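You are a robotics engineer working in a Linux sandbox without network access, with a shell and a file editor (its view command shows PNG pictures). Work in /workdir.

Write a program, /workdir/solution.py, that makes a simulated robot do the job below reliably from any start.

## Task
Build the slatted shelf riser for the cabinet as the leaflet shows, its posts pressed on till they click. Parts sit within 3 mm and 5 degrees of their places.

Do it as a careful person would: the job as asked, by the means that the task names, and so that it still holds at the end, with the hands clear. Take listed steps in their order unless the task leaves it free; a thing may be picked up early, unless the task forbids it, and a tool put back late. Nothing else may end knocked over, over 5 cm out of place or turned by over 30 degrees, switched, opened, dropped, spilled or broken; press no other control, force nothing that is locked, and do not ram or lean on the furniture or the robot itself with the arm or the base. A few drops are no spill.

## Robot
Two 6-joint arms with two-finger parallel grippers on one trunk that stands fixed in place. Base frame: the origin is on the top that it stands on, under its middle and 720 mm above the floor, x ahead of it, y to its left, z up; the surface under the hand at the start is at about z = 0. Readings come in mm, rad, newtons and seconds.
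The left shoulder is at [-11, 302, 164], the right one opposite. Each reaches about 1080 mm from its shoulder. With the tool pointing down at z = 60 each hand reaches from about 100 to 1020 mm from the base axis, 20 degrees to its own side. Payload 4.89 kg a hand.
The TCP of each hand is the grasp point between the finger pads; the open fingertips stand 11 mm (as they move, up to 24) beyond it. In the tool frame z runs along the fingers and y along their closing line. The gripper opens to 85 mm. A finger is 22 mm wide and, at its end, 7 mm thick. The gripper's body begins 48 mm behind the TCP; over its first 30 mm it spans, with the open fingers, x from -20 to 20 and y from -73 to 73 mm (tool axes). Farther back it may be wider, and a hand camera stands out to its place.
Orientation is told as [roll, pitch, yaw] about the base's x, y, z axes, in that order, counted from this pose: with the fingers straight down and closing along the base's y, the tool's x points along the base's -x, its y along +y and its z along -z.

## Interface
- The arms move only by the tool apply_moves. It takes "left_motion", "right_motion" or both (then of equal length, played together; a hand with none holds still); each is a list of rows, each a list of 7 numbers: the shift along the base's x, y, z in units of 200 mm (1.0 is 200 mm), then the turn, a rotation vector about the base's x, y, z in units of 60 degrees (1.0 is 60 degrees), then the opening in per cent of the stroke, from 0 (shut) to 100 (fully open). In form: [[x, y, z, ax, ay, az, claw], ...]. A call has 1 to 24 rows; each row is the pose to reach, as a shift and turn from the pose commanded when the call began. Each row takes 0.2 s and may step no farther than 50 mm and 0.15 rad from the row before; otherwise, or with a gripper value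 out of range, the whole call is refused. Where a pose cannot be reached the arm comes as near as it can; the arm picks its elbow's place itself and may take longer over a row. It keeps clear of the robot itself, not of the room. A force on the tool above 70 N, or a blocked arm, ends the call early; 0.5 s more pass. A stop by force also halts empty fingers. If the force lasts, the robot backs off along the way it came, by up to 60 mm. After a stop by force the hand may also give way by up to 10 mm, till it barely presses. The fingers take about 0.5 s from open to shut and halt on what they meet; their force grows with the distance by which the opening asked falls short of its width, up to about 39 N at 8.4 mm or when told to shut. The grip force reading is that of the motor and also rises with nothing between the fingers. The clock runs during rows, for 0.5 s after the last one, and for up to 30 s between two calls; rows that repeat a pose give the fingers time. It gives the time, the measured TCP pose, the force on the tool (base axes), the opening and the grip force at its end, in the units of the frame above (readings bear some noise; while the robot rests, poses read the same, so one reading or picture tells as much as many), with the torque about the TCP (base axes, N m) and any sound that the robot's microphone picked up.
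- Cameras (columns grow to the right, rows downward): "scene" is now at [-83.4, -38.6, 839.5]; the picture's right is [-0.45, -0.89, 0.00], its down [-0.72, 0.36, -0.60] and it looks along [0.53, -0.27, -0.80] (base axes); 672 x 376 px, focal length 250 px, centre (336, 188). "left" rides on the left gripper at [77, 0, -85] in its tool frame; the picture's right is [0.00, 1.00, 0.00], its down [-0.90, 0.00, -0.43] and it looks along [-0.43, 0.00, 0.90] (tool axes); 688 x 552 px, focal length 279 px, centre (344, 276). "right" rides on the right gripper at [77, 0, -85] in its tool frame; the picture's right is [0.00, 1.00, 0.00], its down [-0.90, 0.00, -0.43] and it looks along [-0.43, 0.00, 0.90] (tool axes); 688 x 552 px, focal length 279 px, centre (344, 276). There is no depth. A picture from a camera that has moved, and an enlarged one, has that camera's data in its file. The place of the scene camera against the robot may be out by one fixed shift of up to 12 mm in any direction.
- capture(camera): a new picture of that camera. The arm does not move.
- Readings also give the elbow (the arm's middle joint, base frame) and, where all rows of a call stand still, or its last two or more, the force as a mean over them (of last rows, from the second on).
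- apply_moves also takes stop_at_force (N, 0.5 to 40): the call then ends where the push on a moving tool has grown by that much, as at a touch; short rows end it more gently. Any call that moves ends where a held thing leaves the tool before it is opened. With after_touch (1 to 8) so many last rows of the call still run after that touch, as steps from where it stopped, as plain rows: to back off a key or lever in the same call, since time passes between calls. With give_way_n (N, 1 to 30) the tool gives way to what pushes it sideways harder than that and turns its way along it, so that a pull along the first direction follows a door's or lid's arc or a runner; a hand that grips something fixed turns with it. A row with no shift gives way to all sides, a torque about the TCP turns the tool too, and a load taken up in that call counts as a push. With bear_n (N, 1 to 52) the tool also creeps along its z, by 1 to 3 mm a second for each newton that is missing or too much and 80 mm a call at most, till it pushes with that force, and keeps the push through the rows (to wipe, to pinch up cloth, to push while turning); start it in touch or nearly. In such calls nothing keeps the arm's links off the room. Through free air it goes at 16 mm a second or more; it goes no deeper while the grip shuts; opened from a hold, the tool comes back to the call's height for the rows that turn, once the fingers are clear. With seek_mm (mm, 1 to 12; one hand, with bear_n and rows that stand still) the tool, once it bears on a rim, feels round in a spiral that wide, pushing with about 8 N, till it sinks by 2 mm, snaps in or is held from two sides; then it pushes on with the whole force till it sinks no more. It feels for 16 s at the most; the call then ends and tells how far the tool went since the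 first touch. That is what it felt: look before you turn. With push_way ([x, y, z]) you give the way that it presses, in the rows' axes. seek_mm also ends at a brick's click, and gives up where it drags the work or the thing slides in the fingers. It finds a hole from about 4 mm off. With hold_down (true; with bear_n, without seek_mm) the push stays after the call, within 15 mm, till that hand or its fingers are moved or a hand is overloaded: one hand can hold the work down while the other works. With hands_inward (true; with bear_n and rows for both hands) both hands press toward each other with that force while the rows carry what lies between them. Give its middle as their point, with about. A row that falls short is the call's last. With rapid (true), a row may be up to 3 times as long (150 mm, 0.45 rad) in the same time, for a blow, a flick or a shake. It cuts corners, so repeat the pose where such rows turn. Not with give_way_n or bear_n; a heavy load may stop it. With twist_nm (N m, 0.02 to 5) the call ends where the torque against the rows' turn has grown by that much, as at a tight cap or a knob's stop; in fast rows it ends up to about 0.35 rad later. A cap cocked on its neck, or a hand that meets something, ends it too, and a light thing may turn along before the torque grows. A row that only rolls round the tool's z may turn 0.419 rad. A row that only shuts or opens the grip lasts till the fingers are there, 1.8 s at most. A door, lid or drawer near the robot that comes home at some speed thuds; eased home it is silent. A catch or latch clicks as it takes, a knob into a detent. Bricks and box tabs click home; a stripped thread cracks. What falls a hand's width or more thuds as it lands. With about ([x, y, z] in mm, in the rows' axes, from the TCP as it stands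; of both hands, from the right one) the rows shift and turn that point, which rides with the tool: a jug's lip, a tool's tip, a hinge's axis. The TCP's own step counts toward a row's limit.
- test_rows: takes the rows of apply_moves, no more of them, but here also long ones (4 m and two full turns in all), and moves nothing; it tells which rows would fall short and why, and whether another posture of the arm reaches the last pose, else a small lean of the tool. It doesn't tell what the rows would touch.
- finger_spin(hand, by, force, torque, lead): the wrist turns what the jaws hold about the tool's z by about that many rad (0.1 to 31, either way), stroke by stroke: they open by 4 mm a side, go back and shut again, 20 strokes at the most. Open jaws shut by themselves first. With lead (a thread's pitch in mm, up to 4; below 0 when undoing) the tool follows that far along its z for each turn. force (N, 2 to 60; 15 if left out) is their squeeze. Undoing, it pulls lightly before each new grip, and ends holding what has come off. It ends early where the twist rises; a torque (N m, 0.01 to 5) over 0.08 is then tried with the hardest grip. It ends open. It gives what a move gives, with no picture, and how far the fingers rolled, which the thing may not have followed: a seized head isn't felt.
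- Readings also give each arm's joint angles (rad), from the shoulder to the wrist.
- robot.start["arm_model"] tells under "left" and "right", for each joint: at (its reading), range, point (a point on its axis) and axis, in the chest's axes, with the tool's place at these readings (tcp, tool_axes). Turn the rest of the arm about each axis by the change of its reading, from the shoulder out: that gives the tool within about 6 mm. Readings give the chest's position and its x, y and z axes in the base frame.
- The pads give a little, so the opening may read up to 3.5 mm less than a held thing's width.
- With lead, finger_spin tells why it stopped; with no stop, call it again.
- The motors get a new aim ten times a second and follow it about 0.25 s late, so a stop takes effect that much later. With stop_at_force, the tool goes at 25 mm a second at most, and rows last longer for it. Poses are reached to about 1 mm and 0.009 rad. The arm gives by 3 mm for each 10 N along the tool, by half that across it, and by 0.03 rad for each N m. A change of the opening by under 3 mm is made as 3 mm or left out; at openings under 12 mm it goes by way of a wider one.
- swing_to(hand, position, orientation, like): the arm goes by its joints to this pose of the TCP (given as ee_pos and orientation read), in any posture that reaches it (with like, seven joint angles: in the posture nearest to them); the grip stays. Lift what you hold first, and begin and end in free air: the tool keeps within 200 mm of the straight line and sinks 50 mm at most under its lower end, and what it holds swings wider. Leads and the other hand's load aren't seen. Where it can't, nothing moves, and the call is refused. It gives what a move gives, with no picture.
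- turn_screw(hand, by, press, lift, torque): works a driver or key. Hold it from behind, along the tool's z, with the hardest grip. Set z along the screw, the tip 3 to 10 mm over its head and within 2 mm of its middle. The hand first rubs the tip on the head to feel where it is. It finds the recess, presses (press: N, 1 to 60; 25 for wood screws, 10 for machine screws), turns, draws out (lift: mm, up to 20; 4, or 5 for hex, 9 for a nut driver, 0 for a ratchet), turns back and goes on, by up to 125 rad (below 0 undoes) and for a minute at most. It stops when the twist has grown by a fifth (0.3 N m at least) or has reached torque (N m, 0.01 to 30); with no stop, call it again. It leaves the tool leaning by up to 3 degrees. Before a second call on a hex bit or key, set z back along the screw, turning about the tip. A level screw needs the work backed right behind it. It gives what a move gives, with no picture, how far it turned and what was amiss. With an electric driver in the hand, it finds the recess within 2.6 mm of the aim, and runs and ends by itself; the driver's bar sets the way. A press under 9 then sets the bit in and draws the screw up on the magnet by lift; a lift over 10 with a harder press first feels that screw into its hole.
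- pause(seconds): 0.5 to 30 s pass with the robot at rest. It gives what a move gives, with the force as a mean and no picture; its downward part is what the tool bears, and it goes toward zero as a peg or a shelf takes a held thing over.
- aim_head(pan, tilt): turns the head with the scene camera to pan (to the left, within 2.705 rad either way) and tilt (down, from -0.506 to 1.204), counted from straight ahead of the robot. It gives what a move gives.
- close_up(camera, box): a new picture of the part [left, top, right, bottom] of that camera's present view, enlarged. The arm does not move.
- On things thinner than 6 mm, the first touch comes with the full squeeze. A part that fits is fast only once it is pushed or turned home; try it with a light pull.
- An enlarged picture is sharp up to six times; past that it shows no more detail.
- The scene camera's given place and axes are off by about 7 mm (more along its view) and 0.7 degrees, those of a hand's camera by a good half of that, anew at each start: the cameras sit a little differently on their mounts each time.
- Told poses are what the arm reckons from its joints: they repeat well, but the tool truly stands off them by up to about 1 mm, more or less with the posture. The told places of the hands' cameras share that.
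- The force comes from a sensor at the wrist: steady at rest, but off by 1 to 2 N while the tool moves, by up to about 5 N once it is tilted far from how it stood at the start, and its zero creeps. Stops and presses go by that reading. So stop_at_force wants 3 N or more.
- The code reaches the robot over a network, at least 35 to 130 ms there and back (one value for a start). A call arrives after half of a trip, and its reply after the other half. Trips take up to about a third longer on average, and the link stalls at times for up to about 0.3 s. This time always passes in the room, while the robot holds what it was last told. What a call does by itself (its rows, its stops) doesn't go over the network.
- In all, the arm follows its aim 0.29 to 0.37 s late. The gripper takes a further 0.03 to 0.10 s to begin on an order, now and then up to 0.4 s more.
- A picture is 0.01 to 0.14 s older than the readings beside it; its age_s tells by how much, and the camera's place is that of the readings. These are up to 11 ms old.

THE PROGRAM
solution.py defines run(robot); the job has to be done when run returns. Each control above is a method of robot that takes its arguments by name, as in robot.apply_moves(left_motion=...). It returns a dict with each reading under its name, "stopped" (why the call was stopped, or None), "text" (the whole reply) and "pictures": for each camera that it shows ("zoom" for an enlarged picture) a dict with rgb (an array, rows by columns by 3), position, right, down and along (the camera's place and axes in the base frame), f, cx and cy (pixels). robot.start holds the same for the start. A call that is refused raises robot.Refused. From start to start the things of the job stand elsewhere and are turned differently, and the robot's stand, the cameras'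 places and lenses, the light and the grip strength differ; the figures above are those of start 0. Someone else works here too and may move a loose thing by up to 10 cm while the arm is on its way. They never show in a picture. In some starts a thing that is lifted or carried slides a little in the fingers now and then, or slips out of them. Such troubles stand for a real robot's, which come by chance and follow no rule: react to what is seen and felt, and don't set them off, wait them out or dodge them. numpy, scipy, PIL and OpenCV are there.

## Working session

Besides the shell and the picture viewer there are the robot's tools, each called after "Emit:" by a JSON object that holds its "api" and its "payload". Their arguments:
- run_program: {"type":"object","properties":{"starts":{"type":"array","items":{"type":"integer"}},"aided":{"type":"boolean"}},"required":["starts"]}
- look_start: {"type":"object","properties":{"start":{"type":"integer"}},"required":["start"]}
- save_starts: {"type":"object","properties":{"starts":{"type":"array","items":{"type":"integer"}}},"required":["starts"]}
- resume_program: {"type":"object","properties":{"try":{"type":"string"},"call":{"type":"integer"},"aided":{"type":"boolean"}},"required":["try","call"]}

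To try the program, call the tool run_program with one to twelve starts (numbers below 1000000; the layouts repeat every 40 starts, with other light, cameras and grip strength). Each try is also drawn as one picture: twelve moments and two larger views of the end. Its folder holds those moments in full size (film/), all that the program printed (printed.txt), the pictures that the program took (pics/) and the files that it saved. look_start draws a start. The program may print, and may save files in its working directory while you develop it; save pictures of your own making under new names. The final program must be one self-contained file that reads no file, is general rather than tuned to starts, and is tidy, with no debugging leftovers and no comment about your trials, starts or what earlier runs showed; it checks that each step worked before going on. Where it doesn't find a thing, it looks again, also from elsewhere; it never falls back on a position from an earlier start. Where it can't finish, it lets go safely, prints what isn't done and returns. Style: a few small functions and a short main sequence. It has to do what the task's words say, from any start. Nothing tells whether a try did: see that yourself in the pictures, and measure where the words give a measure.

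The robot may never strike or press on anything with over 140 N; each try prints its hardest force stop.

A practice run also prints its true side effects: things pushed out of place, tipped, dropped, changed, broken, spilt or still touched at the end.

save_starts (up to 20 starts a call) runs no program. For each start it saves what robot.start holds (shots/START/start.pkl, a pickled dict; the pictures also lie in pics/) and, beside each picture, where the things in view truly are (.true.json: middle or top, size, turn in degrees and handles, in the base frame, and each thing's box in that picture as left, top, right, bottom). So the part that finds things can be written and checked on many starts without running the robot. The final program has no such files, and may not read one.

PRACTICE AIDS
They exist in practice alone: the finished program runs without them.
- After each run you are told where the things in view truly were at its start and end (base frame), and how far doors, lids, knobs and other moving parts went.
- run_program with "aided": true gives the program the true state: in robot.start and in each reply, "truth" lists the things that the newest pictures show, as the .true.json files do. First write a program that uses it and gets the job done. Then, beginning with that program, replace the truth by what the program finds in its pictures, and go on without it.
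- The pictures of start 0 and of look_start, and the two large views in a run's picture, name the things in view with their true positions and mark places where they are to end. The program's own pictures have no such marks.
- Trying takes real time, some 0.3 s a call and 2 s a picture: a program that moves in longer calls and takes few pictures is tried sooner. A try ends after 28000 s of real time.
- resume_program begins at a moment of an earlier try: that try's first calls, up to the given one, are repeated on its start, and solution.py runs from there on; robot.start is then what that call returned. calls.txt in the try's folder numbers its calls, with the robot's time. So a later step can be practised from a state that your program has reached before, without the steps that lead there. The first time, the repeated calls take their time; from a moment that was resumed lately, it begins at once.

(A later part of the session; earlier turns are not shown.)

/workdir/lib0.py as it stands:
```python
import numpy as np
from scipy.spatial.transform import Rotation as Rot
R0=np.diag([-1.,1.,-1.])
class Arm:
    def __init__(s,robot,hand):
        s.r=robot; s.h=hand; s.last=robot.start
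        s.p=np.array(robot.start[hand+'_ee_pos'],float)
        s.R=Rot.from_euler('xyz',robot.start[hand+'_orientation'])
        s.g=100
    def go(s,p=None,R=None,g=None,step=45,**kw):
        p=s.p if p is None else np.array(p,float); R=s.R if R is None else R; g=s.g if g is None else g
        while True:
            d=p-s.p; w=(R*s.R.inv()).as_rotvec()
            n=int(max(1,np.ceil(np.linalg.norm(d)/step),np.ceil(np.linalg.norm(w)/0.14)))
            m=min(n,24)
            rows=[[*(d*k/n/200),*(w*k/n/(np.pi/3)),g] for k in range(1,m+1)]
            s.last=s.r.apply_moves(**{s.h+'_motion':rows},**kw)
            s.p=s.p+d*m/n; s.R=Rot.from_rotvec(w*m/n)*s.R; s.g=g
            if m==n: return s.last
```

View /tmp/m0.png

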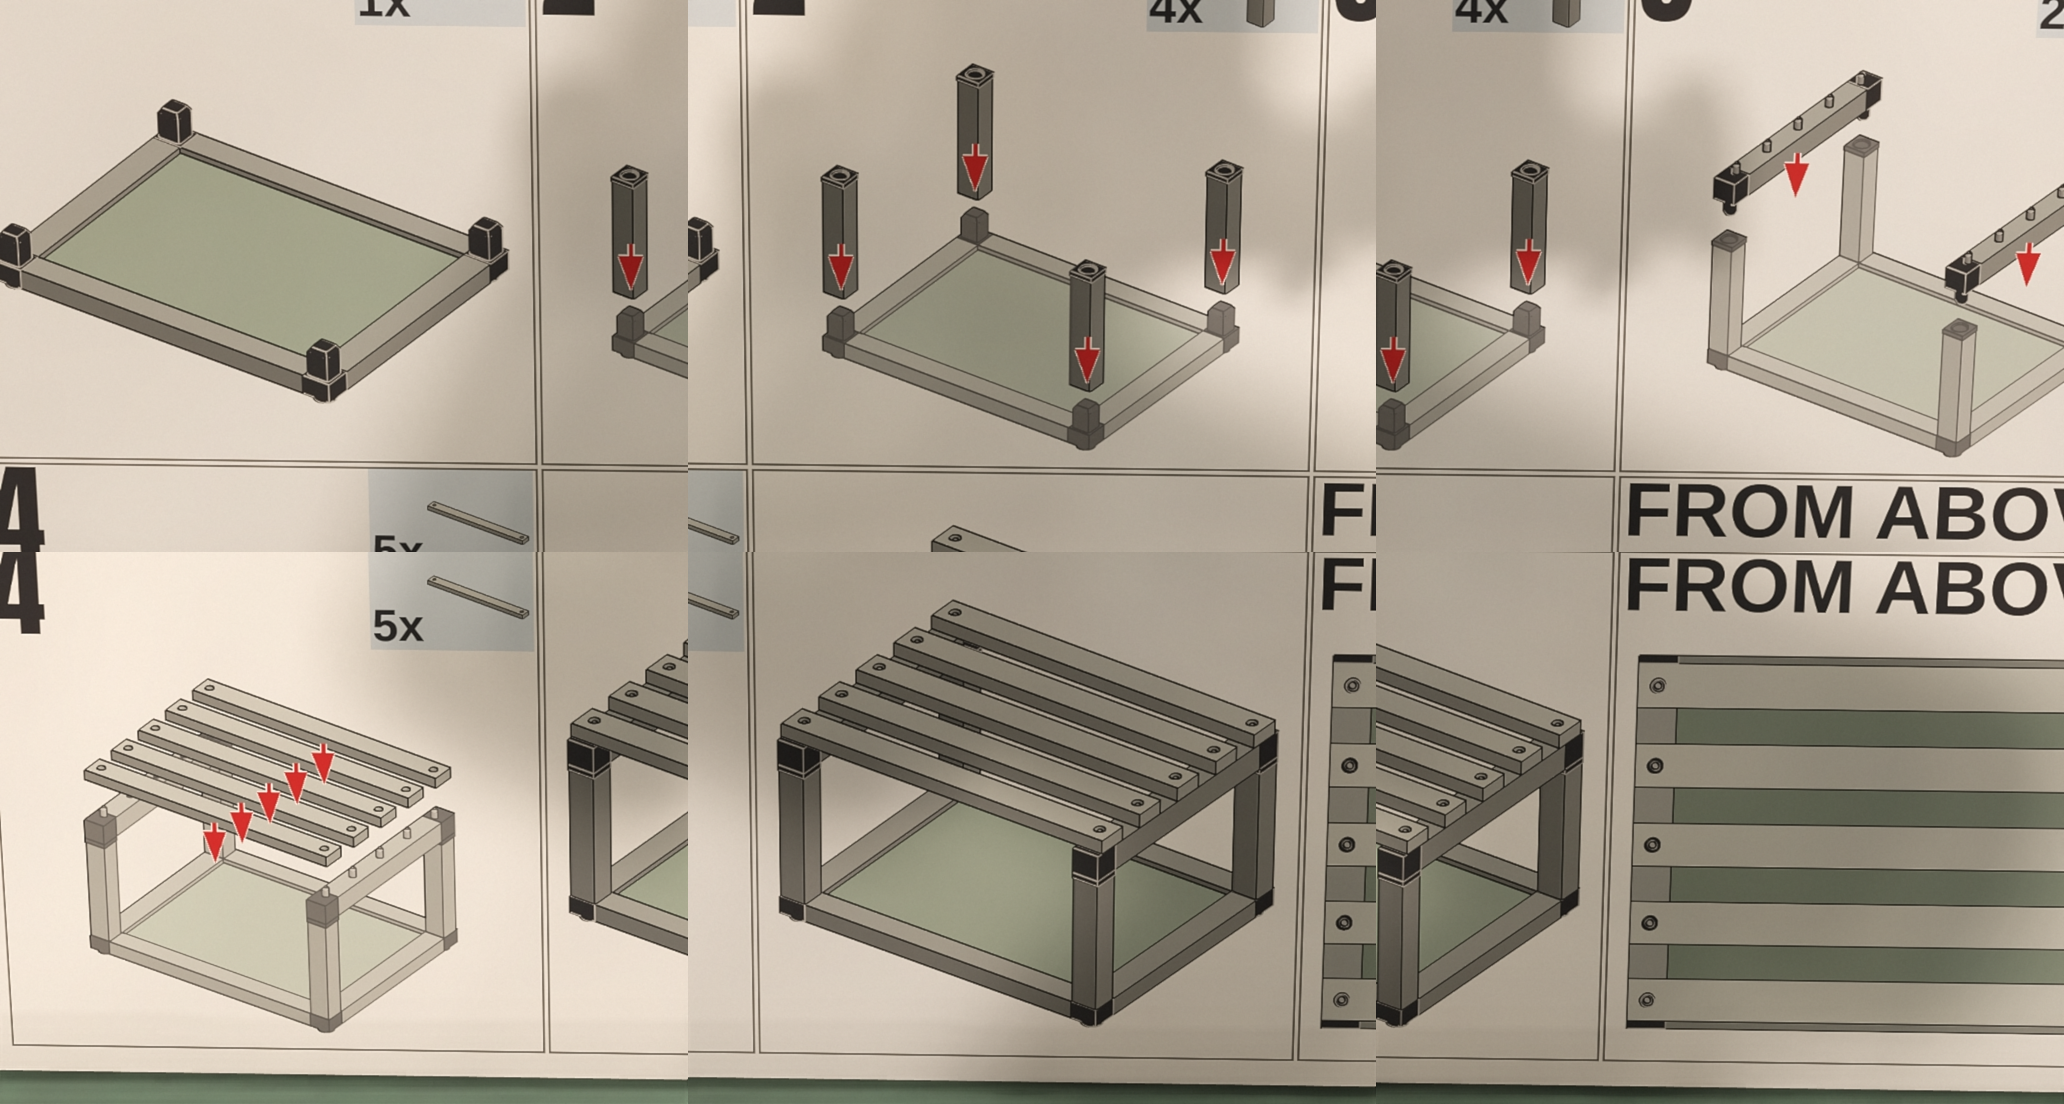

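View /tmp/m1.png

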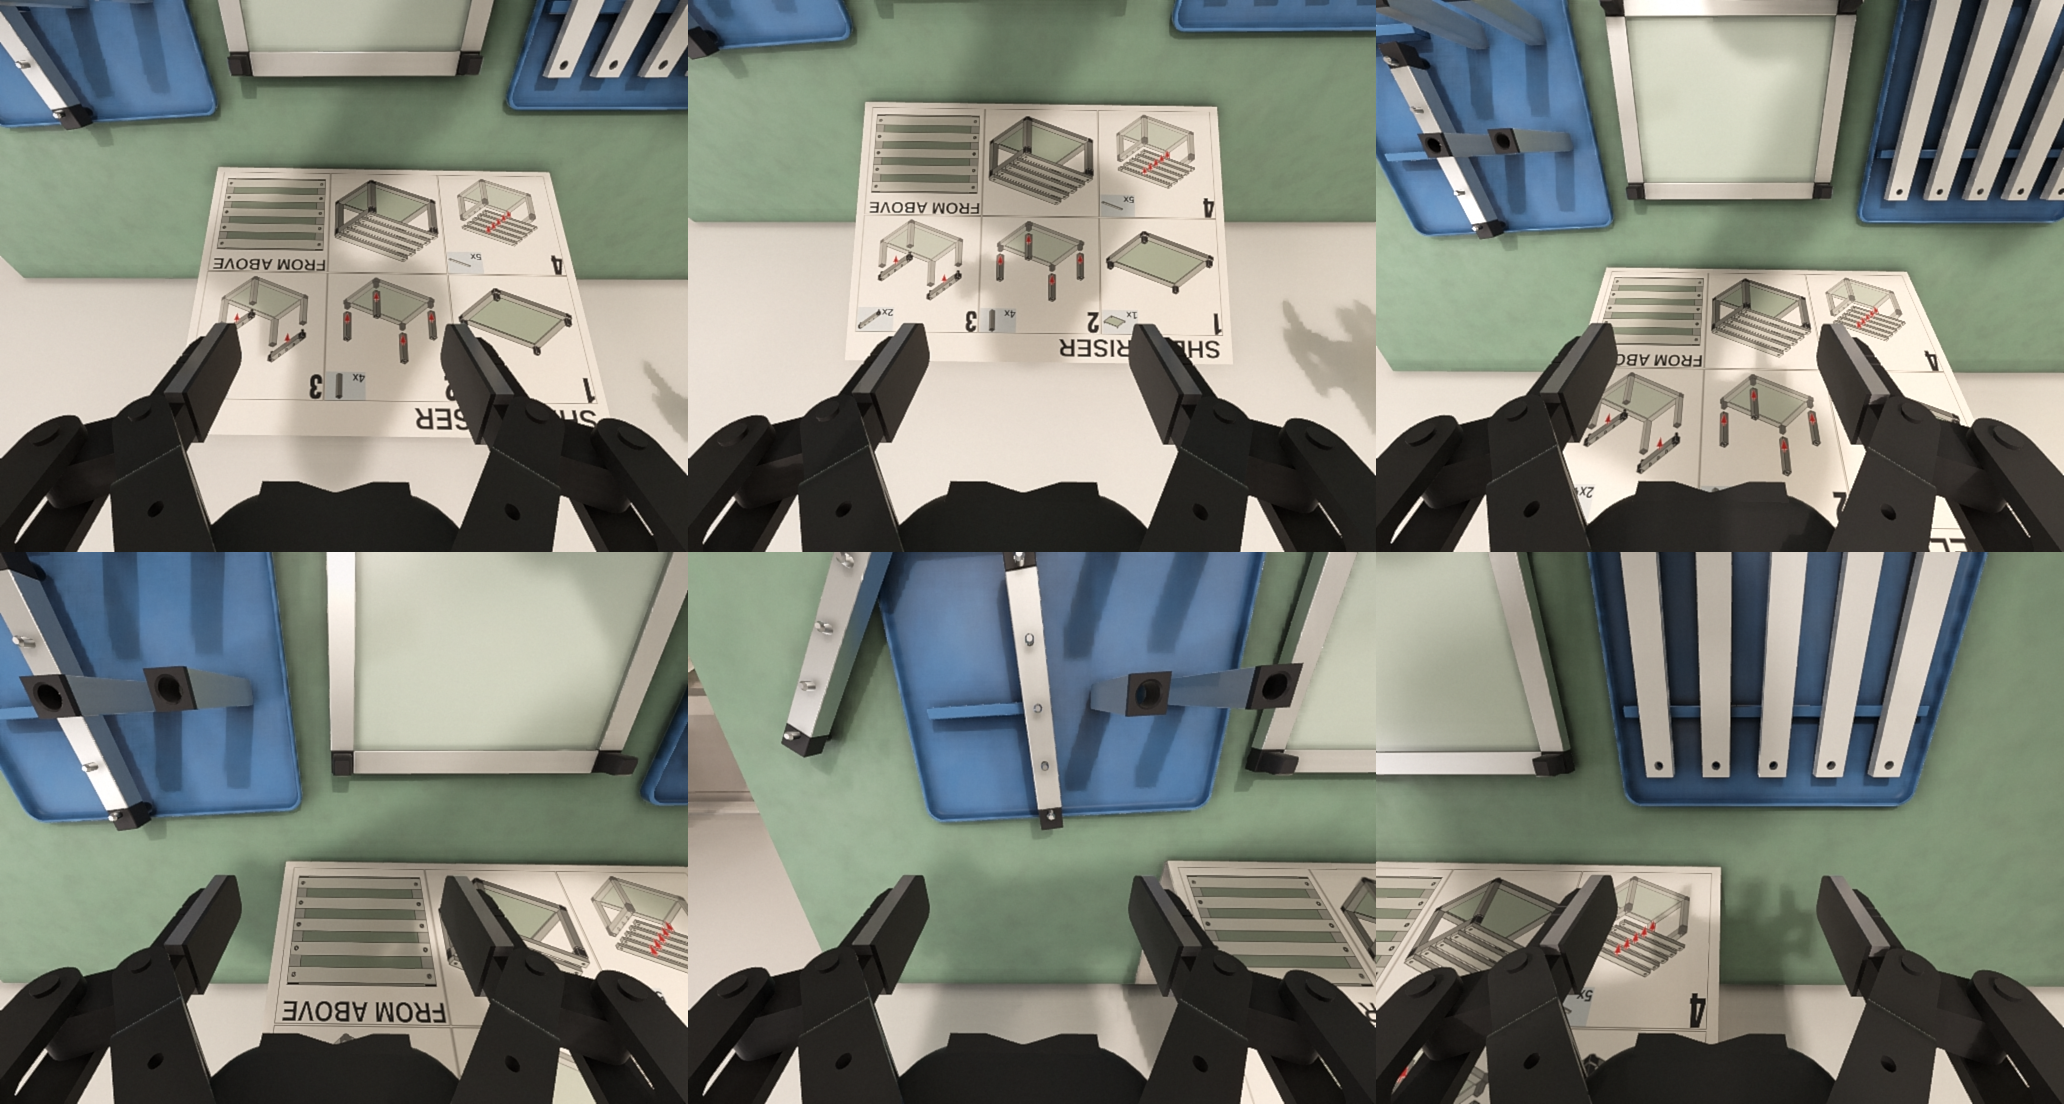

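```bash
cd /workdir; cat lib0.py > solution.py; cat >> solution.py <<'E'
def run(robot):
    a=Arm(robot,'right')
    a.go([300,-700,330])
    a.go([420,-460,280])
    first=True
    for bearing in (-40,-10,30):
      for z in (110,160,220):
        for yaw in (0,90,-90,180):
            b=np.radians(bearing)
            rows=[]
            w=np.array([0,0,np.radians(yaw)])
            for r in range(330,90,-10):
                p=np.array([60+r*np.cos(b),-420+r*np.sin(b),z])
                rows.append([*((p-a.p)/200),*(w/(np.pi/3)),40])
            t=robot.test_rows(right_motion=rows)
            if first: print(t); first=False
            print(bearing,z,yaw,t['text'][:400].replace('\n',' | '))
E
```

```text
(no output)
```

Emit:
{"api": "run_program", "payload": {"starts": [1]}}

```text
start 1: the program ran to its end; ended at 9 s after 38 calls; force stops 0; side effects: none; picture: runs/005_start1/film.png
truly, at the start (base frame, mm): riser frame middle [332.0, -472.0, 19.0], turned -3.0 degrees; side rail middle [259.0, -768.0, 27.0], turned -92.0 degrees; side rail middle [387.0, -866.0, 24.0], turned -131.0 degrees; slat middle [311.0, -94.0, 19.0], turned -4.0 degrees; slat middle [307.0, -141.0, 19.0], turned -4.0 degrees; slat middle [304.0, -188.0, 19.0], turned -4.0 degrees; slat middle [300.0, -235.0, 19.0], turned -4.0 degrees; slat middle [296.0, -281.0, 19.0], turned -4.0 degrees; corner post middle [290.0, -640.0, 54.0], turned -90.0 degrees; corner post middle [290.0, -700.0, 54.0], turned -90.0 degrees; corner post middle [390.0, -640.0, 54.0], turned -90.0 degrees; corner post middle [390.0, -700.0, 54.0], turned -90.0 degrees; parts tray middle [304.0, -188.0, 7.0], turned -94.0 degrees; parts tray middle [340.0, -730.0, 11.0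], turned -90.0 degrees
truly, at the end (base frame, mm): riser frame middle [332.0, -472.0, 19.0], turned -3.0 degrees; side rail middle [259.0, -768.0, 27.0], turned -92.0 degrees; side rail middle [387.0, -866.0, 24.0], turned -131.0 degrees; slat middle [311.0, -94.0, 19.0], turned -4.0 degrees; slat middle [307.0, -141.0, 19.0], turned -4.0 degrees; slat middle [304.0, -188.0, 19.0], turned -4.0 degrees; slat middle [300.0, -235.0, 19.0], turned -4.0 degrees; slat middle [296.0, -281.0, 19.0], turned -4.0 degrees; corner post middle [290.0, -640.0, 54.0], turned -90.0 degrees; corner post middle [290.0, -700.0, 54.0], turned -90.0 degrees; corner post middle [390.0, -640.0, 54.0], turned -90.0 degrees; corner post middle [390.0, -700.0, 54.0], turned -90.0 degrees; leaflet middle [619.0, -541.0, 133.0], turned -86.0 degrees; parts tray middle [304.0, -188.0, 7.0], turned -94.0 degrees; parts tray middle [340.0, -730.0, 11.0], turned -90.0 degrees
 18, 19, 20, 21, 22, 23, 24 (row 14: the arm would meet the robot's body; short by 13.0 mm and 0.0 rad; no clear posture reaches the last pose from here)
30 110 -90 right hand would fall short: row 13, 14, 15, 16, 17, 18, 19, 20, 21, 22, 23, 24 (row 13: the arm would meet the robot's body; short by 4.0 mm and 0.0 rad; no clear posture reaches the last pose from here)
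30 110 180 right hand would fall short: row 5, 6, 7, 8, 9, 10, 11, 12, 13, 14, 15, 16, 17, 18, 19, 20, 21, 22, 23, 24 (row 5: joint 6 at its end (1 is at the shoulder); short by 11.0 mm and 0.017 rad; no clear posture reaches the last pose from here)
30 160 0 right hand would fall short: row 17, 18, 19, 20, 21, 22, 23, 24 (row 17: the arm would meet the robot's body; short by 4.0 mm and 0.0 rad; no clear posture reaches the last pose from here)
30 160 90 right hand would fall short: row 14, 15, 16, 17, 18, 19, 20, 21, 22, 23, 24 (row 14: the arm would meet the robot's body; short by 6.0 mm and 0.0 rad; no clear posture reaches the last pose from here)
30 160 -90 right hand would fall short: row 14, 15, 16, 17, 18, 19, 20, 21, 22, 23, 24 (row 14: the arm would meet the robot's body; short by 6.0 mm and 0.0 rad; no clear posture reaches the last pose from here)
30 160 180 right hand would fall short: row 5, 6, 7, 8, 9, 10, 11, 12, 13, 14, 15, 16, 17, 18, 19, 20, 21, 22, 23, 24 (row 5: joint 6 at its end (1 is at the shoulder); short by 11.0 mm and 0.017 rad; no clear posture reaches the last pose from here)
30 220 0 right hand would fall short: row 18, 19, 20, 21, 22, 23, 24 (row 18: the arm would meet the robot's body; short by 5.0 mm and 0.0 rad; no clear posture reaches the last pose from here; it does with the tool turned by [-0.524, 0.0, 0.0] rad about the base axes)
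30 220 90 right hand would fall short: row 16, 17, 18, 19, 20, 21, 22, 23, 24 (row 16: the arm would meet the robot's body; short by 4.0 mm and 0.0 rad; no clear posture reaches the last pose from here)
30 220 -90 right hand would fall short: row 16, 17, 18, 19, 20, 21, 22, 23, 24 (row 16: the arm would meet the robot's body; short by 4.0 mm and 0.0 rad; no clear posture reaches the last pose from here)
30 220 180 right hand would fall short: row 5, 6, 7, 8, 9, 10, 11, 12, 13, 14, 15, 16, 17, 18, 19, 20, 21, 22, 23, 24 (row 5: joint 6 at its end (1 is at the shoulder); short by 11.0 mm and 0.017 rad; no clear posture reaches the last pose from here; it does with the tool turned by [-0.367, -0.367, 0.0] rad about the base axes)
```

```bash
cd /workdir; head -c 700 runs/005_start1/printed.txt; echo; python3 - <<'E'
import re
for l in open('runs/005_start1/printed.txt'):
    m=re.match(r'(-?\d+) (\d+) (-?\d+) .*\(row (\d+): (.*?);.*short by ([\d.]+)',l)
    if m: print(m[1],m[2],m[3],'rmin',330-10*(int(m[4])-1)+float(m[6]),m[5])
E
```

```text
{'stopped': None, 'text': "right hand would fall short: row 14, 15, 16, 17, 18, 19, 20, 21, 22, 23, 24 (row 14: the arm would meet the robot's body; short by 13.0 mm and 0.0 rad; no clear posture reaches the last pose from here)", 'right hand would fall short': "row 14, 15, 16, 17, 18, 19, 20, 21, 22, 23, 24 (row 14: the arm would meet the robot's body; short by 13.0 mm and 0.0 rad; no clear posture reaches the last pose from here)", 'pictures': {}}
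-40 110 0 right hand would fall short: row 14, 15, 16, 17, 18, 19, 20, 21, 22, 23, 24 (row 14: the arm would meet the robot's body; short by 13.0 mm and 0.0 rad; no clear posture reaches the last pose from here)
-40 110 90 right hand would fall s
-40 110 0 rmin 213.0 the arm would meet the robot's body
-40 110 90 rmin 194.0 the arm would meet the robot's body
-40 110 -90 rmin 217.0 the arm would meet the robot's body
-40 110 180 rmin 415.0 joint 6 at its end (1 is at the shoulder)
-40 160 0 rmin 206.0 the arm would meet the robot's body
-40 160 90 rmin 187.0 joint 6 at its end (1 is at the shoulder)
-40 160 -90 rmin 178.0 the arm would meet the robot's body
-40 160 180 rmin 406.0 joint 6 at its end (1 is at the shoulder)
-40 220 0 rmin 184.0 the arm would meet the robot's body
-40 220 90 rmin 187.0 joint 6 at its end (1 is at the shoulder)
-40 220 -90 rmin 158.0 the arm would meet the robot's body
-40 220 180 rmin 398.0 joint 6 at its end (1 is at the shoulder)
-10 110 0 rmin 200.0 the arm would meet the robot's body
-10 110 90 rmin 199.0 the arm would meet the robot's body
-10 110 -90 rmin 200.0 the arm would meet the robot's body
-10 110 180 rmin 366.0 joint 6 at its end (1 is at the shoulder)
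-10 160 0 rmin 203.0 the arm would meet the robot's body
-10 160 90 rmin 204.0 the arm would meet the robot's body
-10 160 -90 rmin 203.0 the arm would meet the robot's body
-10 160 180 rmin 356.0 joint 6 at its end (1 is at the shoulder)
-10 220 0 rmin 201.0 the arm would meet the robot's body
-10 220 90 rmin 203.0 the arm would meet the robot's body
-10 220 -90 rmin 201.0 the arm would meet the robot's body
-10 220 180 rmin 346.0 joint 6 at its end (1 is at the shoulder)
30 110 0 rmin 217.0 the arm would meet the robot's body
30 110 90 rmin 213.0 the arm would meet the robot's body
30 110 -90 rmin 214.0 the arm would meet the robot's body
30 110 180 rmin 301.0 joint 6 at its end (1 is at the shoulder)
30 160 0 rmin 174.0 the arm would meet the robot's body
30 160 90 rmin 206.0 the arm would meet the robot's body
30 160 -90 rmin 206.0 the arm would meet the robot's body
30 160 180 rmin 301.0 joint 6 at its end (1 is at the shoulder)
30 220 0 rmin 165.0 the arm would meet the robot's body
30 220 90 rmin 184.0 the arm would meet the robot's body
30 220 -90 rmin 184.0 the arm would meet the robot's body
30 220 180 rmin 301.0 joint 6 at its end (1 is at the shoulder)
```

```bash
cd /workdir; cat >> lib0.py <<'E'
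def proj(P,X):
    d=np.array(X,float)-P['position']
    z=d@P['along']
    return np.stack([P['cx']+P['f']*(d@P['right'])/z,P['cy']+P['f']*(d@P['down'])/z],-1)
def zoom(robot,P,X,k=4,cam='right'):
    u,v=proj(P,X); w,h=688/k,552/k
    l=int(np.clip(u-w/2,0,688-w)); t=int(np.clip(v-h/2,0,552-h))
    return robot.close_up(camera=cam,box=[l,t,int(l+w),int(t+h)])['pictures']['zoom']
E
cat lib0.py > solution.py; cat >> solution.py <<'E'
def E(yaw,pitch): return Rot.from_euler('z',yaw,degrees=True)*Rot.from_euler('y',pitch,degrees=True)
def run(robot):
    a=Arm(robot,'right')
    cap=lambda: robot.capture(camera='right')['pictures']['right']
    a.go([330,-800,260])
    a.go([340,-520,260])
    # frame corner from inside, low
    a.go([350,-450,120],E(-55,-25),g=100)
    a.go([385,-505,50])
    P=cap(); zoom(robot,P,[425.5,-560.5,22],3.5)
    a.go([385,-505,180])
    a.go([430,-560,120],E(-90,0))
    a.go([425,-620,70],E(-90,0))
    P=cap(); zoom(robot,P,[425.5,-560.5,22],3.5)
    a.go([425,-600,220])
    a.go([450,-700,150],E(0,0))
    P=cap(); zoom(robot,P,[390,-700,104],3)
    a.go([450,-820,100],E(0,0))
    P=cap(); zoom(robot,P,[425,-820,40],3)
    a.go([450,-820,250],E(0,0))
    a.go([425,-950,200],E(90,-20))
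    a.go([425,-900,70],E(90,-30))
    P=cap(); zoom(robot,P,[425,-820,25],3.5); zoom(robot,P,[340,-820,25],3)
    a.go([425,-900,250],E(0,0))
    a.go([420,-500,250])
    a.go([480,-160,150])
    a.go([490,-160,70])
    P=cap(); zoom(robot,P,[442,-158,24],3.5)
E
```

```text
(no output)
```

Emit:
{"api": "run_program", "payload": {"starts": [38], "aided": true}}

```text
start 38: the program ran to its end; ended at 35 s after 30 calls; force stops 0; side effects: none; picture: runs/006_start38/film.png
truly, at the start (base frame, mm): riser frame middle [358.0, -453.0, 19.0], turned -99.0 degrees; side rail middle [340.0, -765.0, 29.0], turned -90.0 degrees; side rail middle [340.0, -820.0, 29.0], turned -90.0 degrees; slat middle [330.0, -66.0, 19.0], turned 1.0 degrees; slat middle [331.0, -113.0, 19.0], turned 1.0 degrees; slat middle [332.0, -160.0, 19.0], turned 1.0 degrees; slat middle [333.0, -207.0, 19.0], turned 1.0 degrees; slat middle [334.0, -254.0, 19.0], turned 1.0 degrees; corner post middle [290.0, -640.0, 54.0], turned -90.0 degrees; corner post middle [290.0, -700.0, 54.0], turned -90.0 degrees; corner post middle [390.0, -640.0, 54.0], turned -90.0 degrees; corner post middle [390.0, -700.0, 54.0], turned -90.0 degrees; parts tray middle [332.0, -160.0, 7.0], turned -89.0 degrees; parts tray middle [340.0, -730.0, 11.0], turned -90.0 degrees; leaflet middle [610.0, -391.0, 133.0], turned -91.0 degrees; yellow t-shirt middle [182.0, 150.0, 22.0], its own corners (two of the hem, then the upper outer ends) [[131.0, 127.0, 3.0], [186.0, 156.0, 2.0], [214.0, 88.0, 1.0], [138.0, 265.0, 1.0]], the middle of its top edge [227.0, 185.0, 2.0], 22% lying open
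truly, at the end (base frame, mm): riser frame middle [358.0, -453.0, 19.0], turned -99.0 degrees; slat middle [330.0, -66.0, 19.0], turned 1.0 degrees; slat middle [331.0, -113.0, 19.0], turned 1.0 degrees; slat middle [332.0, -160.0, 19.0], turned 1.0 degrees; slat middle [333.0, -207.0, 19.0], turned 1.0 degrees; slat middle [334.0, -254.0, 19.0], turned 1.0 degrees; parts tray middle [332.0, -160.0, 7.0], turned -89.0 degrees; leaflet middle [610.0, -391.0, 133.0], turned -91.0 degrees; yellow t-shirt middle [182.0, 150.0, 22.0], its own corners (two of the hem, then the upper outer ends) [[131.0, 127.0, 3.0], [186.0, 156.0, 2.0], [214.0, 88.0, 1.0], [138.0, 265.0, 1.0]], the middle of its top edge [227.0, 185.0, 2.0], 22% lying open
```

```bash
cd /workdir; cat > mont.py <<'E'
import sys,glob
from PIL import Image
# usage: mont.py out cols scale files...
out,cols,sc=sys.argv[1],int(sys.argv[2]),float(sys.argv[3]); f=sys.argv[4:]
w,h=int(688*sc),int(552*sc)
W=Image.new('RGB',(w*cols,h*((len(f)+cols-1)//cols)))
for i,n in enumerate(f):
    im=Image.open(n).convert('RGB'); s=min(w/im.width,h/im.height)
    W.paste(im.resize((int(im.width*s),int(im.height*s)),Image.LANCZOS),((i%cols)*w,(i//cols)*h))
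W.save(out)
E
ls runs/006_start38/pics/*.png; python3 mont.py /tmp/m0.png 3 0.8 runs/006_start38/pics/*zoom.png runs/006_start38/pics/0{05,09}_right.png
```

```text
runs/006_start38/pics/000_left.png
runs/006_start38/pics/000_right.png
runs/006_start38/pics/000_scene.png
runs/006_start38/pics/006_right.png
runs/006_start38/pics/007_zoom.png
runs/006_start38/pics/012_right.png
runs/006_start38/pics/013_zoom.png
runs/006_start38/pics/017_right.png
runs/006_start38/pics/018_zoom.png
runs/006_start38/pics/020_right.png
runs/006_start38/pics/021_zoom.png
runs/006_start38/pics/026_right.png
runs/006_start38/pics/027_zoom.png
runs/006_start38/pics/028_zoom.png
runs/006_start38/pics/035_right.png
runs/006_start38/pics/036_zoom.pngTraceback (most recent call last):
  File "/workdir/mont.py", line 8, in <module>
    im=Image.open(n).convert('RGB'); s=min(w/im.width,h/im.height)
       ~~~~~~~~~~^^^
    fp = builtins.open(filename, "rb")
FileNotFoundError: [Errno 2] No such file or directory: 'runs/006_start38/pics/005_right.png'
```

```bash
cd /workdir; python3 mont.py /tmp/m0.png 3 0.8 runs/006_start38/pics/*zoom.png runs/006_start38/pics/0{06,26}_right.png
```

```text
(no output)
```

View /tmp/m0.png

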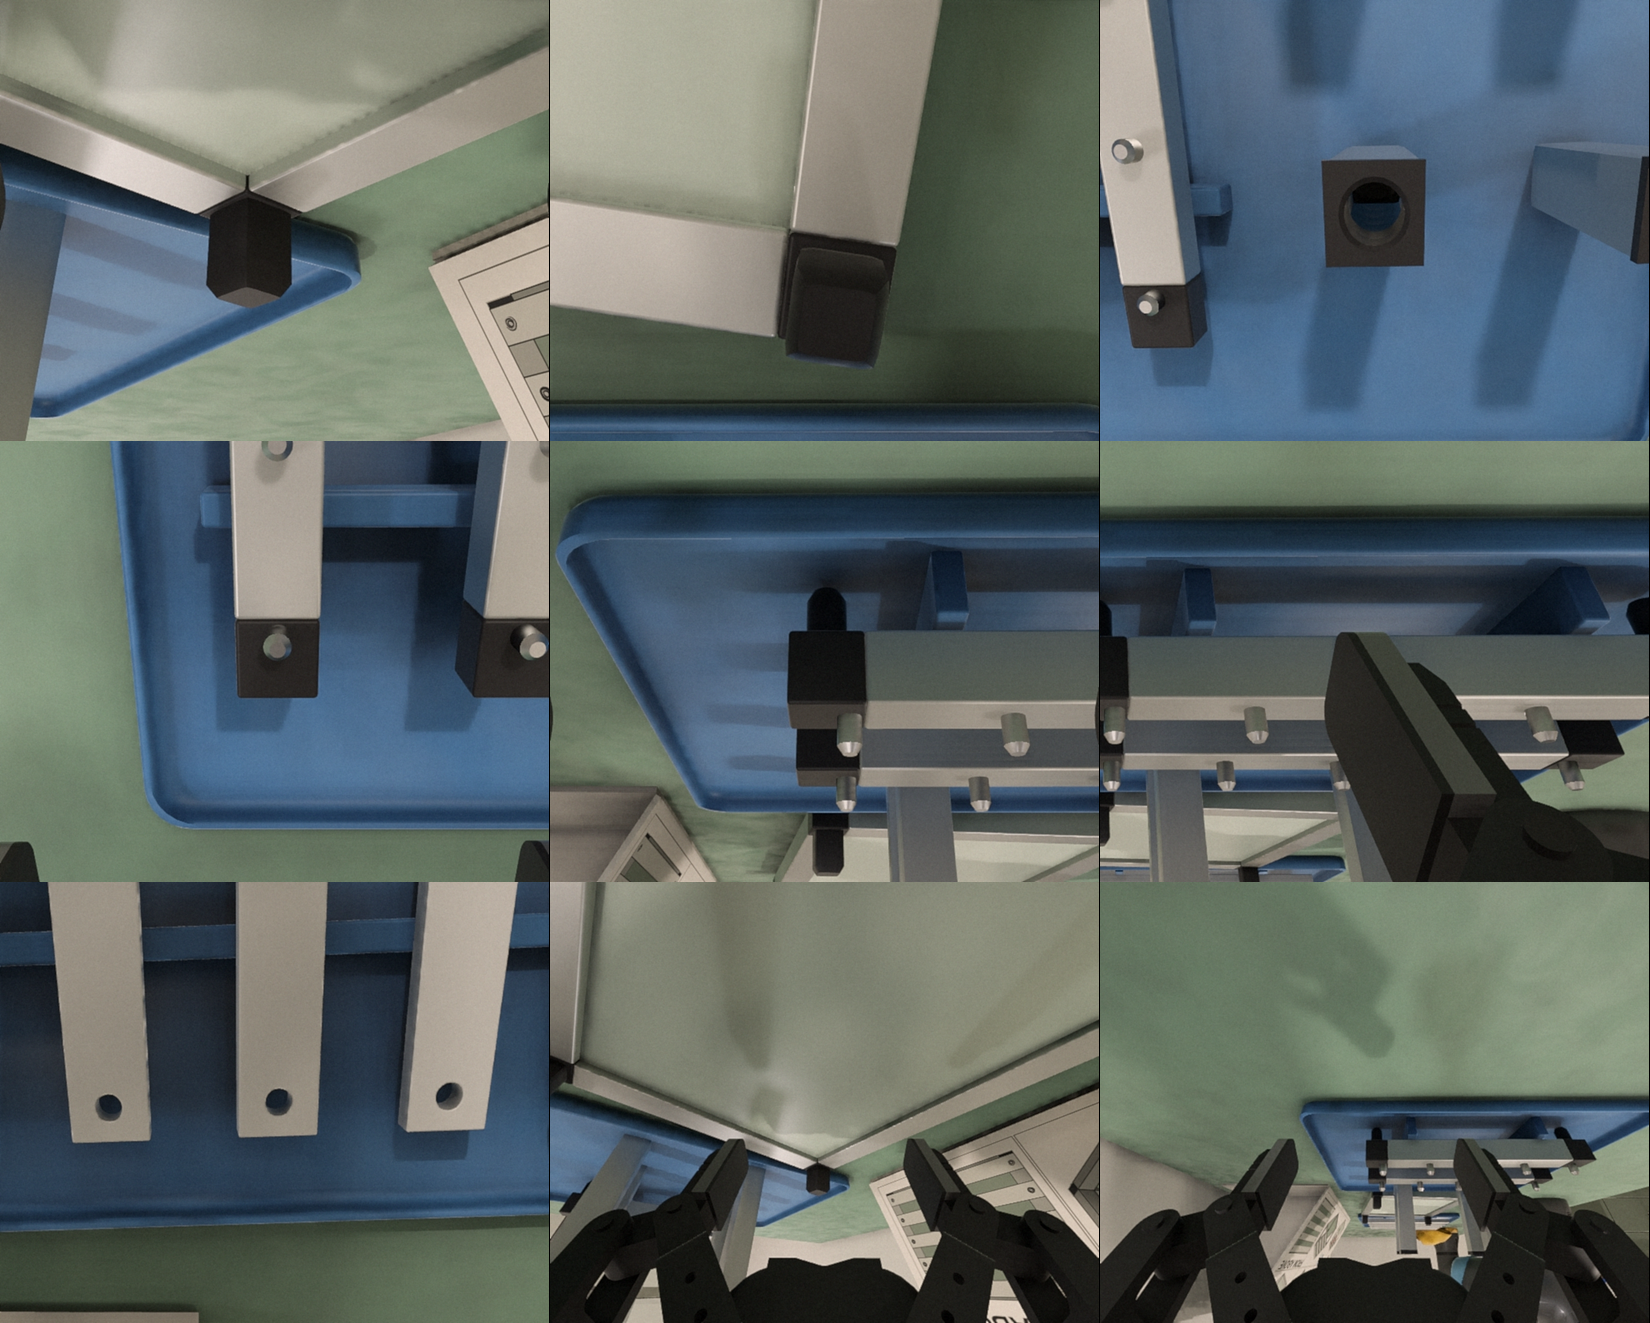

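```bash
cd /workdir; cat lib0.py > solution.py; cat >> solution.py <<'E'
import pickle
def E(yaw,pitch): return Rot.from_euler('z',yaw,degrees=True)*Rot.from_euler('y',pitch,degrees=True)
def run(robot):
    a=Arm(robot,'right'); l=Arm(robot,'left')
    l.go([l.p[0],l.p[1],350]); l.go([420,300,350])
    out=[]
    def cap():
        r=robot.capture(camera='right'); out.append((a.last,r))
    a.go([a.p[0],a.p[1],330])
    views=[([350,-830,310],E(0,0)),([350,-480,310],E(0,0)),([350,-190,310],E(0,0))]
    for p,R in views:
        a.go(p,R); cap()
    pickle.dump(out,open('survey.pkl','wb'))
E
```

```text
(no output)
```

Emit:
{"api": "run_program", "payload": {"starts": [2,7,16,18], "aided": true}}

```text
start 2: the program ran to its end; ended at 10 s after 9 calls; force stops 0; side effects: none; picture: runs/007_start2/film.png
truly, at the start (base frame, mm): riser frame middle [356.0, -463.0, 19.0], turned -8.0 degrees; side rail middle [223.0, -745.0, 21.0], turned 111.0 degrees; side rail middle [308.0, -859.0, 25.0], turned 115.0 degrees; slat middle [324.0, -62.0, 19.0], turned 0.0 degrees; slat middle [324.0, -109.0, 19.0], turned 0.0 degrees; slat middle [324.0, -156.0, 19.0], turned 0.0 degrees; slat middle [324.0, -203.0, 19.0], turned 0.0 degrees; slat middle [324.0, -250.0, 19.0], turned 0.0 degrees; corner post middle [257.0, -648.0, 54.0], turned -86.0 degrees; corner post middle [262.0, -704.0, 55.0], turned -89.0 degrees; corner post middle [357.0, -641.0, 54.0], turned -86.0 degrees; corner post middle [361.0, -701.0, 54.0], turned -86.0 degrees; parts tray middle [324.0, -156.0, 7.0], turned -90.0 degrees; parts tray middle [314.0, -734.0, 11.0], turned -86.0 degrees; yellow t-shirt middle [182.0, 150.0, 22.0], its own corners (two of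 the hem, then the upper outer ends) [[131.0, 127.0, 3.0], [186.0, 156.0, 2.0], [214.0, 88.0, 1.0], [138.0, 265.0, 1.0]], the middle of its top edge [227.0, 185.0, 2.0], 22% lying open
truly, at the end (base frame, mm): riser frame middle [356.0, -463.0, 19.0], turned -8.0 degrees; side rail middle [223.0, -745.0, 21.0], turned 111.0 degrees; side rail middle [308.0, -859.0, 25.0], turned 115.0 degrees; slat middle [324.0, -62.0, 19.0], turned 0.0 degrees; slat middle [324.0, -109.0, 19.0], turned 0.0 degrees; slat middle [324.0, -156.0, 19.0], turned 0.0 degrees; slat middle [324.0, -203.0, 19.0], turned 0.0 degrees; slat middle [324.0, -250.0, 19.0], turned 0.0 degrees; corner post middle [257.0, -648.0, 54.0], turned -86.0 degrees; corner post middle [262.0, -704.0, 55.0], turned -89.0 degrees; corner post middle [357.0, -641.0, 54.0], turned -86.0 degrees; corner post middle [361.0, -701.0, 54.0], turned -86.0 degrees; parts tray middle [324.0, -156.0, 7.0], turned -90.0 degrees; yellow t-shirt middle [182.0, 150.0, 22.0], its own corners (two of the hem, then the upper outer ends) [[131.0, 127.0, 3.0], [186.0, 156.0, 2.0], [214.0, 88.0, 1.0], [138.0, 265.0, 1.0]], the middle of its top edge [227.0, 185.0, 2.0], 22% lying open

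start 7: the program ran to its end; ended at 10 s after 9 calls; force stops 0; side effects: none; picture: runs/007_start7/film.png
truly, at the start (base frame, mm): riser frame middle [236.0, -399.0, 19.0], turned -86.0 degrees; side rail middle [295.0, -710.0, 29.0], turned -95.0 degrees; side rail middle [324.0, -820.0, 22.0], turned -83.0 degrees; slat middle [240.0, -26.0, 19.0], turned 0.0 degrees; slat middle [240.0, -73.0, 19.0], turned 0.0 degrees; slat middle [240.0, -120.0, 19.0], turned 0.0 degrees; slat middle [240.0, -167.0, 19.0], turned 0.0 degrees; slat middle [240.0, -214.0, 19.0], turned 0.0 degrees; corner post middle [190.0, -590.0, 54.0], turned -90.0 degrees; corner post middle [190.0, -650.0, 54.0], turned -90.0 degrees; corner post middle [290.0, -590.0, 54.0], turned -90.0 degrees; corner post middle [290.0, -650.0, 54.0], turned -90.0 degrees; parts tray middle [240.0, -120.0, 7.0], turned -90.0 degrees; leaflet middle [514.0, -376.0, 133.0], turned -91.0 degrees; parts tray middle [240.0, -680.0, 11.0], turned -90.0 degrees
truly, at the end (base frame, mm): riser frame middle [236.0, -399.0, 19.0], turned -86.0 degrees; side rail middle [295.0, -710.0, 29.0], turned -95.0 degrees; side rail middle [324.0, -820.0, 22.0], turned -83.0 degrees; slat middle [240.0, -26.0, 19.0], turned 0.0 degrees; slat middle [240.0, -73.0, 19.0], turned 0.0 degrees; slat middle [240.0, -120.0, 19.0], turned 0.0 degrees; slat middle [240.0, -167.0, 19.0], turned 0.0 degrees; slat middle [240.0, -214.0, 19.0], turned 0.0 degrees; corner post middle [190.0, -590.0, 54.0], turned -90.0 degrees; corner post middle [190.0, -650.0, 54.0], turned -90.0 degrees; corner post middle [290.0, -590.0, 54.0], turned -90.0 degrees; corner post middle [290.0, -650.0, 54.0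], turned -90.0 degrees; parts tray middle [240.0, -120.0, 7.0], turned -90.0 degrees; leaflet middle [514.0, -376.0, 133.0], turned -91.0 degrees

start 16: the program ran to its end; ended at 14 s after 9 calls; force stops 0; side effects: none; picture: runs/007_start16/film.png
truly, at the start (base frame, mm): riser frame middle [337.0, -497.0, 19.0], turned -93.0 degrees; side rail middle [327.0, -820.0, 29.0], turned -91.0 degrees; side rail middle [362.0, -902.0, 24.0], turned -126.0 degrees; slat middle [328.0, -128.0, 19.0], turned -1.0 degrees; slat middle [327.0, -175.0, 19.0], turned -1.0 degrees; slat middle [325.0, -222.0, 19.0], turned -1.0 degrees; slat middle [324.0, -269.0, 19.0], turned -1.0 degrees; slat middle [323.0, -316.0, 19.0], turned -1.0 degrees; corner post middle [280.0, -694.0, 54.0], turned -91.0 degrees; corner post middle [278.0, -754.0, 54.0], turned -91.0 degrees; corner post middle [380.0, -696.0, 54.0], turned -91.0 degrees; corner post middle [378.0, -756.0, 54.0], turned -91.0 degrees; leaflet middle [618.0, -516.0, 133.0], turned -89.0 degrees; parts tray middle [325.0, -222.0, 7.0], turned -91.0 degrees; parts tray middle [327.0, -785.0, 11.0], turned -91.0 degrees
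truly, at the end (base frame, mm): riser frame middle [337.0, -497.0, 19.0], turned -93.0 degrees; side rail middle [327.0, -820.0, 29.0], turned -91.0 degrees; side rail middle [362.0, -902.0, 24.0], turned -126.0 degrees; slat middle [328.0, -128.0, 19.0], turned -1.0 degrees; slat middle [327.0, -175.0, 19.0], turned -1.0 degrees; slat middle [325.0, -222.0, 19.0], turned -1.0 degrees; slat middle [324.0, -269.0, 19.0], turned -1.0 degrees; slat middle [323.0, -316.0, 19.0], turned -1.0 degrees; corner post middle [280.0, -694.0, 54.0], turned -91.0 degrees; corner post middle [278.0, -754.0, 54.0], turned -91.0 degrees; corner post middle [380.0, -696.0, 54.0], turned -91.0 degrees; corner post middle [378.0, -756.0, 54.0], turned -91.0 degrees; parts tray middle [325.0, -222.0, 7.0], turned -91.0 degrees; yellow t-shirt middle [182.0, 100.0, 22.0], its own corners (two of the hem, then the upper outer ends) [[131.0, 77.0, 3.0], [186.0, 106.0, 2.0], [214.0, 38.0, 1.0], [138.0, 215.0, 1.0]], the middle of its top edge [227.0, 135.0, 2.0], 22% lying open

start 18: the program ran to its end; ended at 11 s after 9 calls; force stops 0; side effects: none; picture: runs/007_start18/film.png
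truly, at the start (base frame, mm): riser frame middle [304.0, -472.0, 19.0], turned 9.0 degrees; side rail middle [277.0, -781.0, 29.0], turned -92.0 degrees; side rail middle [252.0, -889.0, 26.0], turned 32.0 degrees; slat middle [272.0, -83.0, 19.0], turned 5.0 degrees; slat middle [276.0, -130.0, 19.0], turned 5.0 degrees; slat middle [280.0, -177.0, 19.0], turned 5.0 degrees; slat middle [284.0, -224.0, 19.0], turned 5.0 degrees; slat middle [288.0, -271.0, 19.0], turned 5.0 degrees; corner post middle [232.0, -654.0, 54.0], turned -92.0 degrees; corner post middle [230.0, -714.0, 54.0], turned -92.0 degrees; corner post middle [332.0, -658.0, 54.0], turned -92.0 degrees; corner post middle [330.0, -718.0, 54.0], turned -92.0 degrees; parts tray middle [279.0, -746.0, 11.0], turned -92.0 degrees; parts tray middle [280.0, -177.0, 7.0], turned -85.0 degrees
truly, at the end (base frame, mm): riser frame middle [304.0, -472.0, 19.0], turned 9.0 degrees; side rail middle [277.0, -781.0, 29.0], turned -92.0 degrees; side rail middle [252.0, -889.0, 26.0], turned 32.0 degrees; slat middle [272.0, -83.0, 19.0], turned 5.0 degrees; slat middle [276.0, -130.0, 19.0], turned 5.0 degrees; slat middle [280.0, -177.0, 19.0], turned 5.0 degrees; slat middle [284.0, -224.0, 19.0], turned 5.0 degrees; slat middle [288.0, -271.0, 19.0], turned 5.0 degrees; corner post middle [232.0, -654.0, 54.0], turned -92.0 degrees; corner post middle [230.0, -714.0, 54.0], turned -92.0 degrees; corner post middle [332.0, -658.0, 54.0], turned -92.0 degrees; corner post middle [330.0, -718.0, 54.0], turned -92.0 degrees; parts tray middle [280.0, -177.0, 7.0], turned -85.0 degrees; leaflet middle [555.0, -435.0, 133.0], turned -90.0 degrees
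```

```bash
cd /workdir; ls runs/007_start2 runs/007_start2/pics | tr '\n' ' '; python3 mont.py /tmp/m0.png 3 0.8 $(for s in 2 7 16; do ls runs/007_start$s/pics/*right.png | tail -3; done); python3 -c "
import pickle
o=pickle.load(open('runs/007_start7/survey.pkl','rb'))
print(o[1][0].keys()); print(o[1][1].keys()); print(str(o[1][1]['truth'])[:300])"
```

```text
runs/007_start2: calls.txt film film.png pics printed.txt solution.py survey.pkl  runs/007_start2/pics: 000_left.json 000_left.png 000_right.json 000_right.png 000_scene.json 000_scene.png 006_right.json 006_right.png 008_right.json 008_right.png 010_right.json 010_right.png dict_keys(['stopped', 'text', 'time_s', 'left_ee_pos', 'left_orientation', 'left_contact_force', 'left_wrist_torque', 'left_finger_gap', 'left_finger_force', 'left_joint angles', 'left_elbow', 'right_ee_pos', 'right_orientation', 'right_contact_force', 'right_wrist_torque', 'right_finger_gap', 'right_finger_force', 'right_joint angles', 'right_elbow', "right joints allow a turn about the tool's z of", 'chest position', 'chest axes', 'truth', 'pictures'])
dict_keys(['stopped', 'text', 'taken', 'truth', 'pictures'])
[{'name': 'riser frame', 'centre': [236.0, -399.0, 19.0], 'size': [240.0, 190.0, 37.0], 'yaw': -86.0, 'tilt': 0, 'foot_top_z': [0.0, 37.0]}, {'name': 'side rail', 'centre': [295.0, -710.0, 29.0], 'size': [19.0, 190.0, 43.0], 'yaw': -95.0, 'tilt': 0, 'foot_top_z': [7.0, 50.0]}, {'name': 'side rail', 
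```

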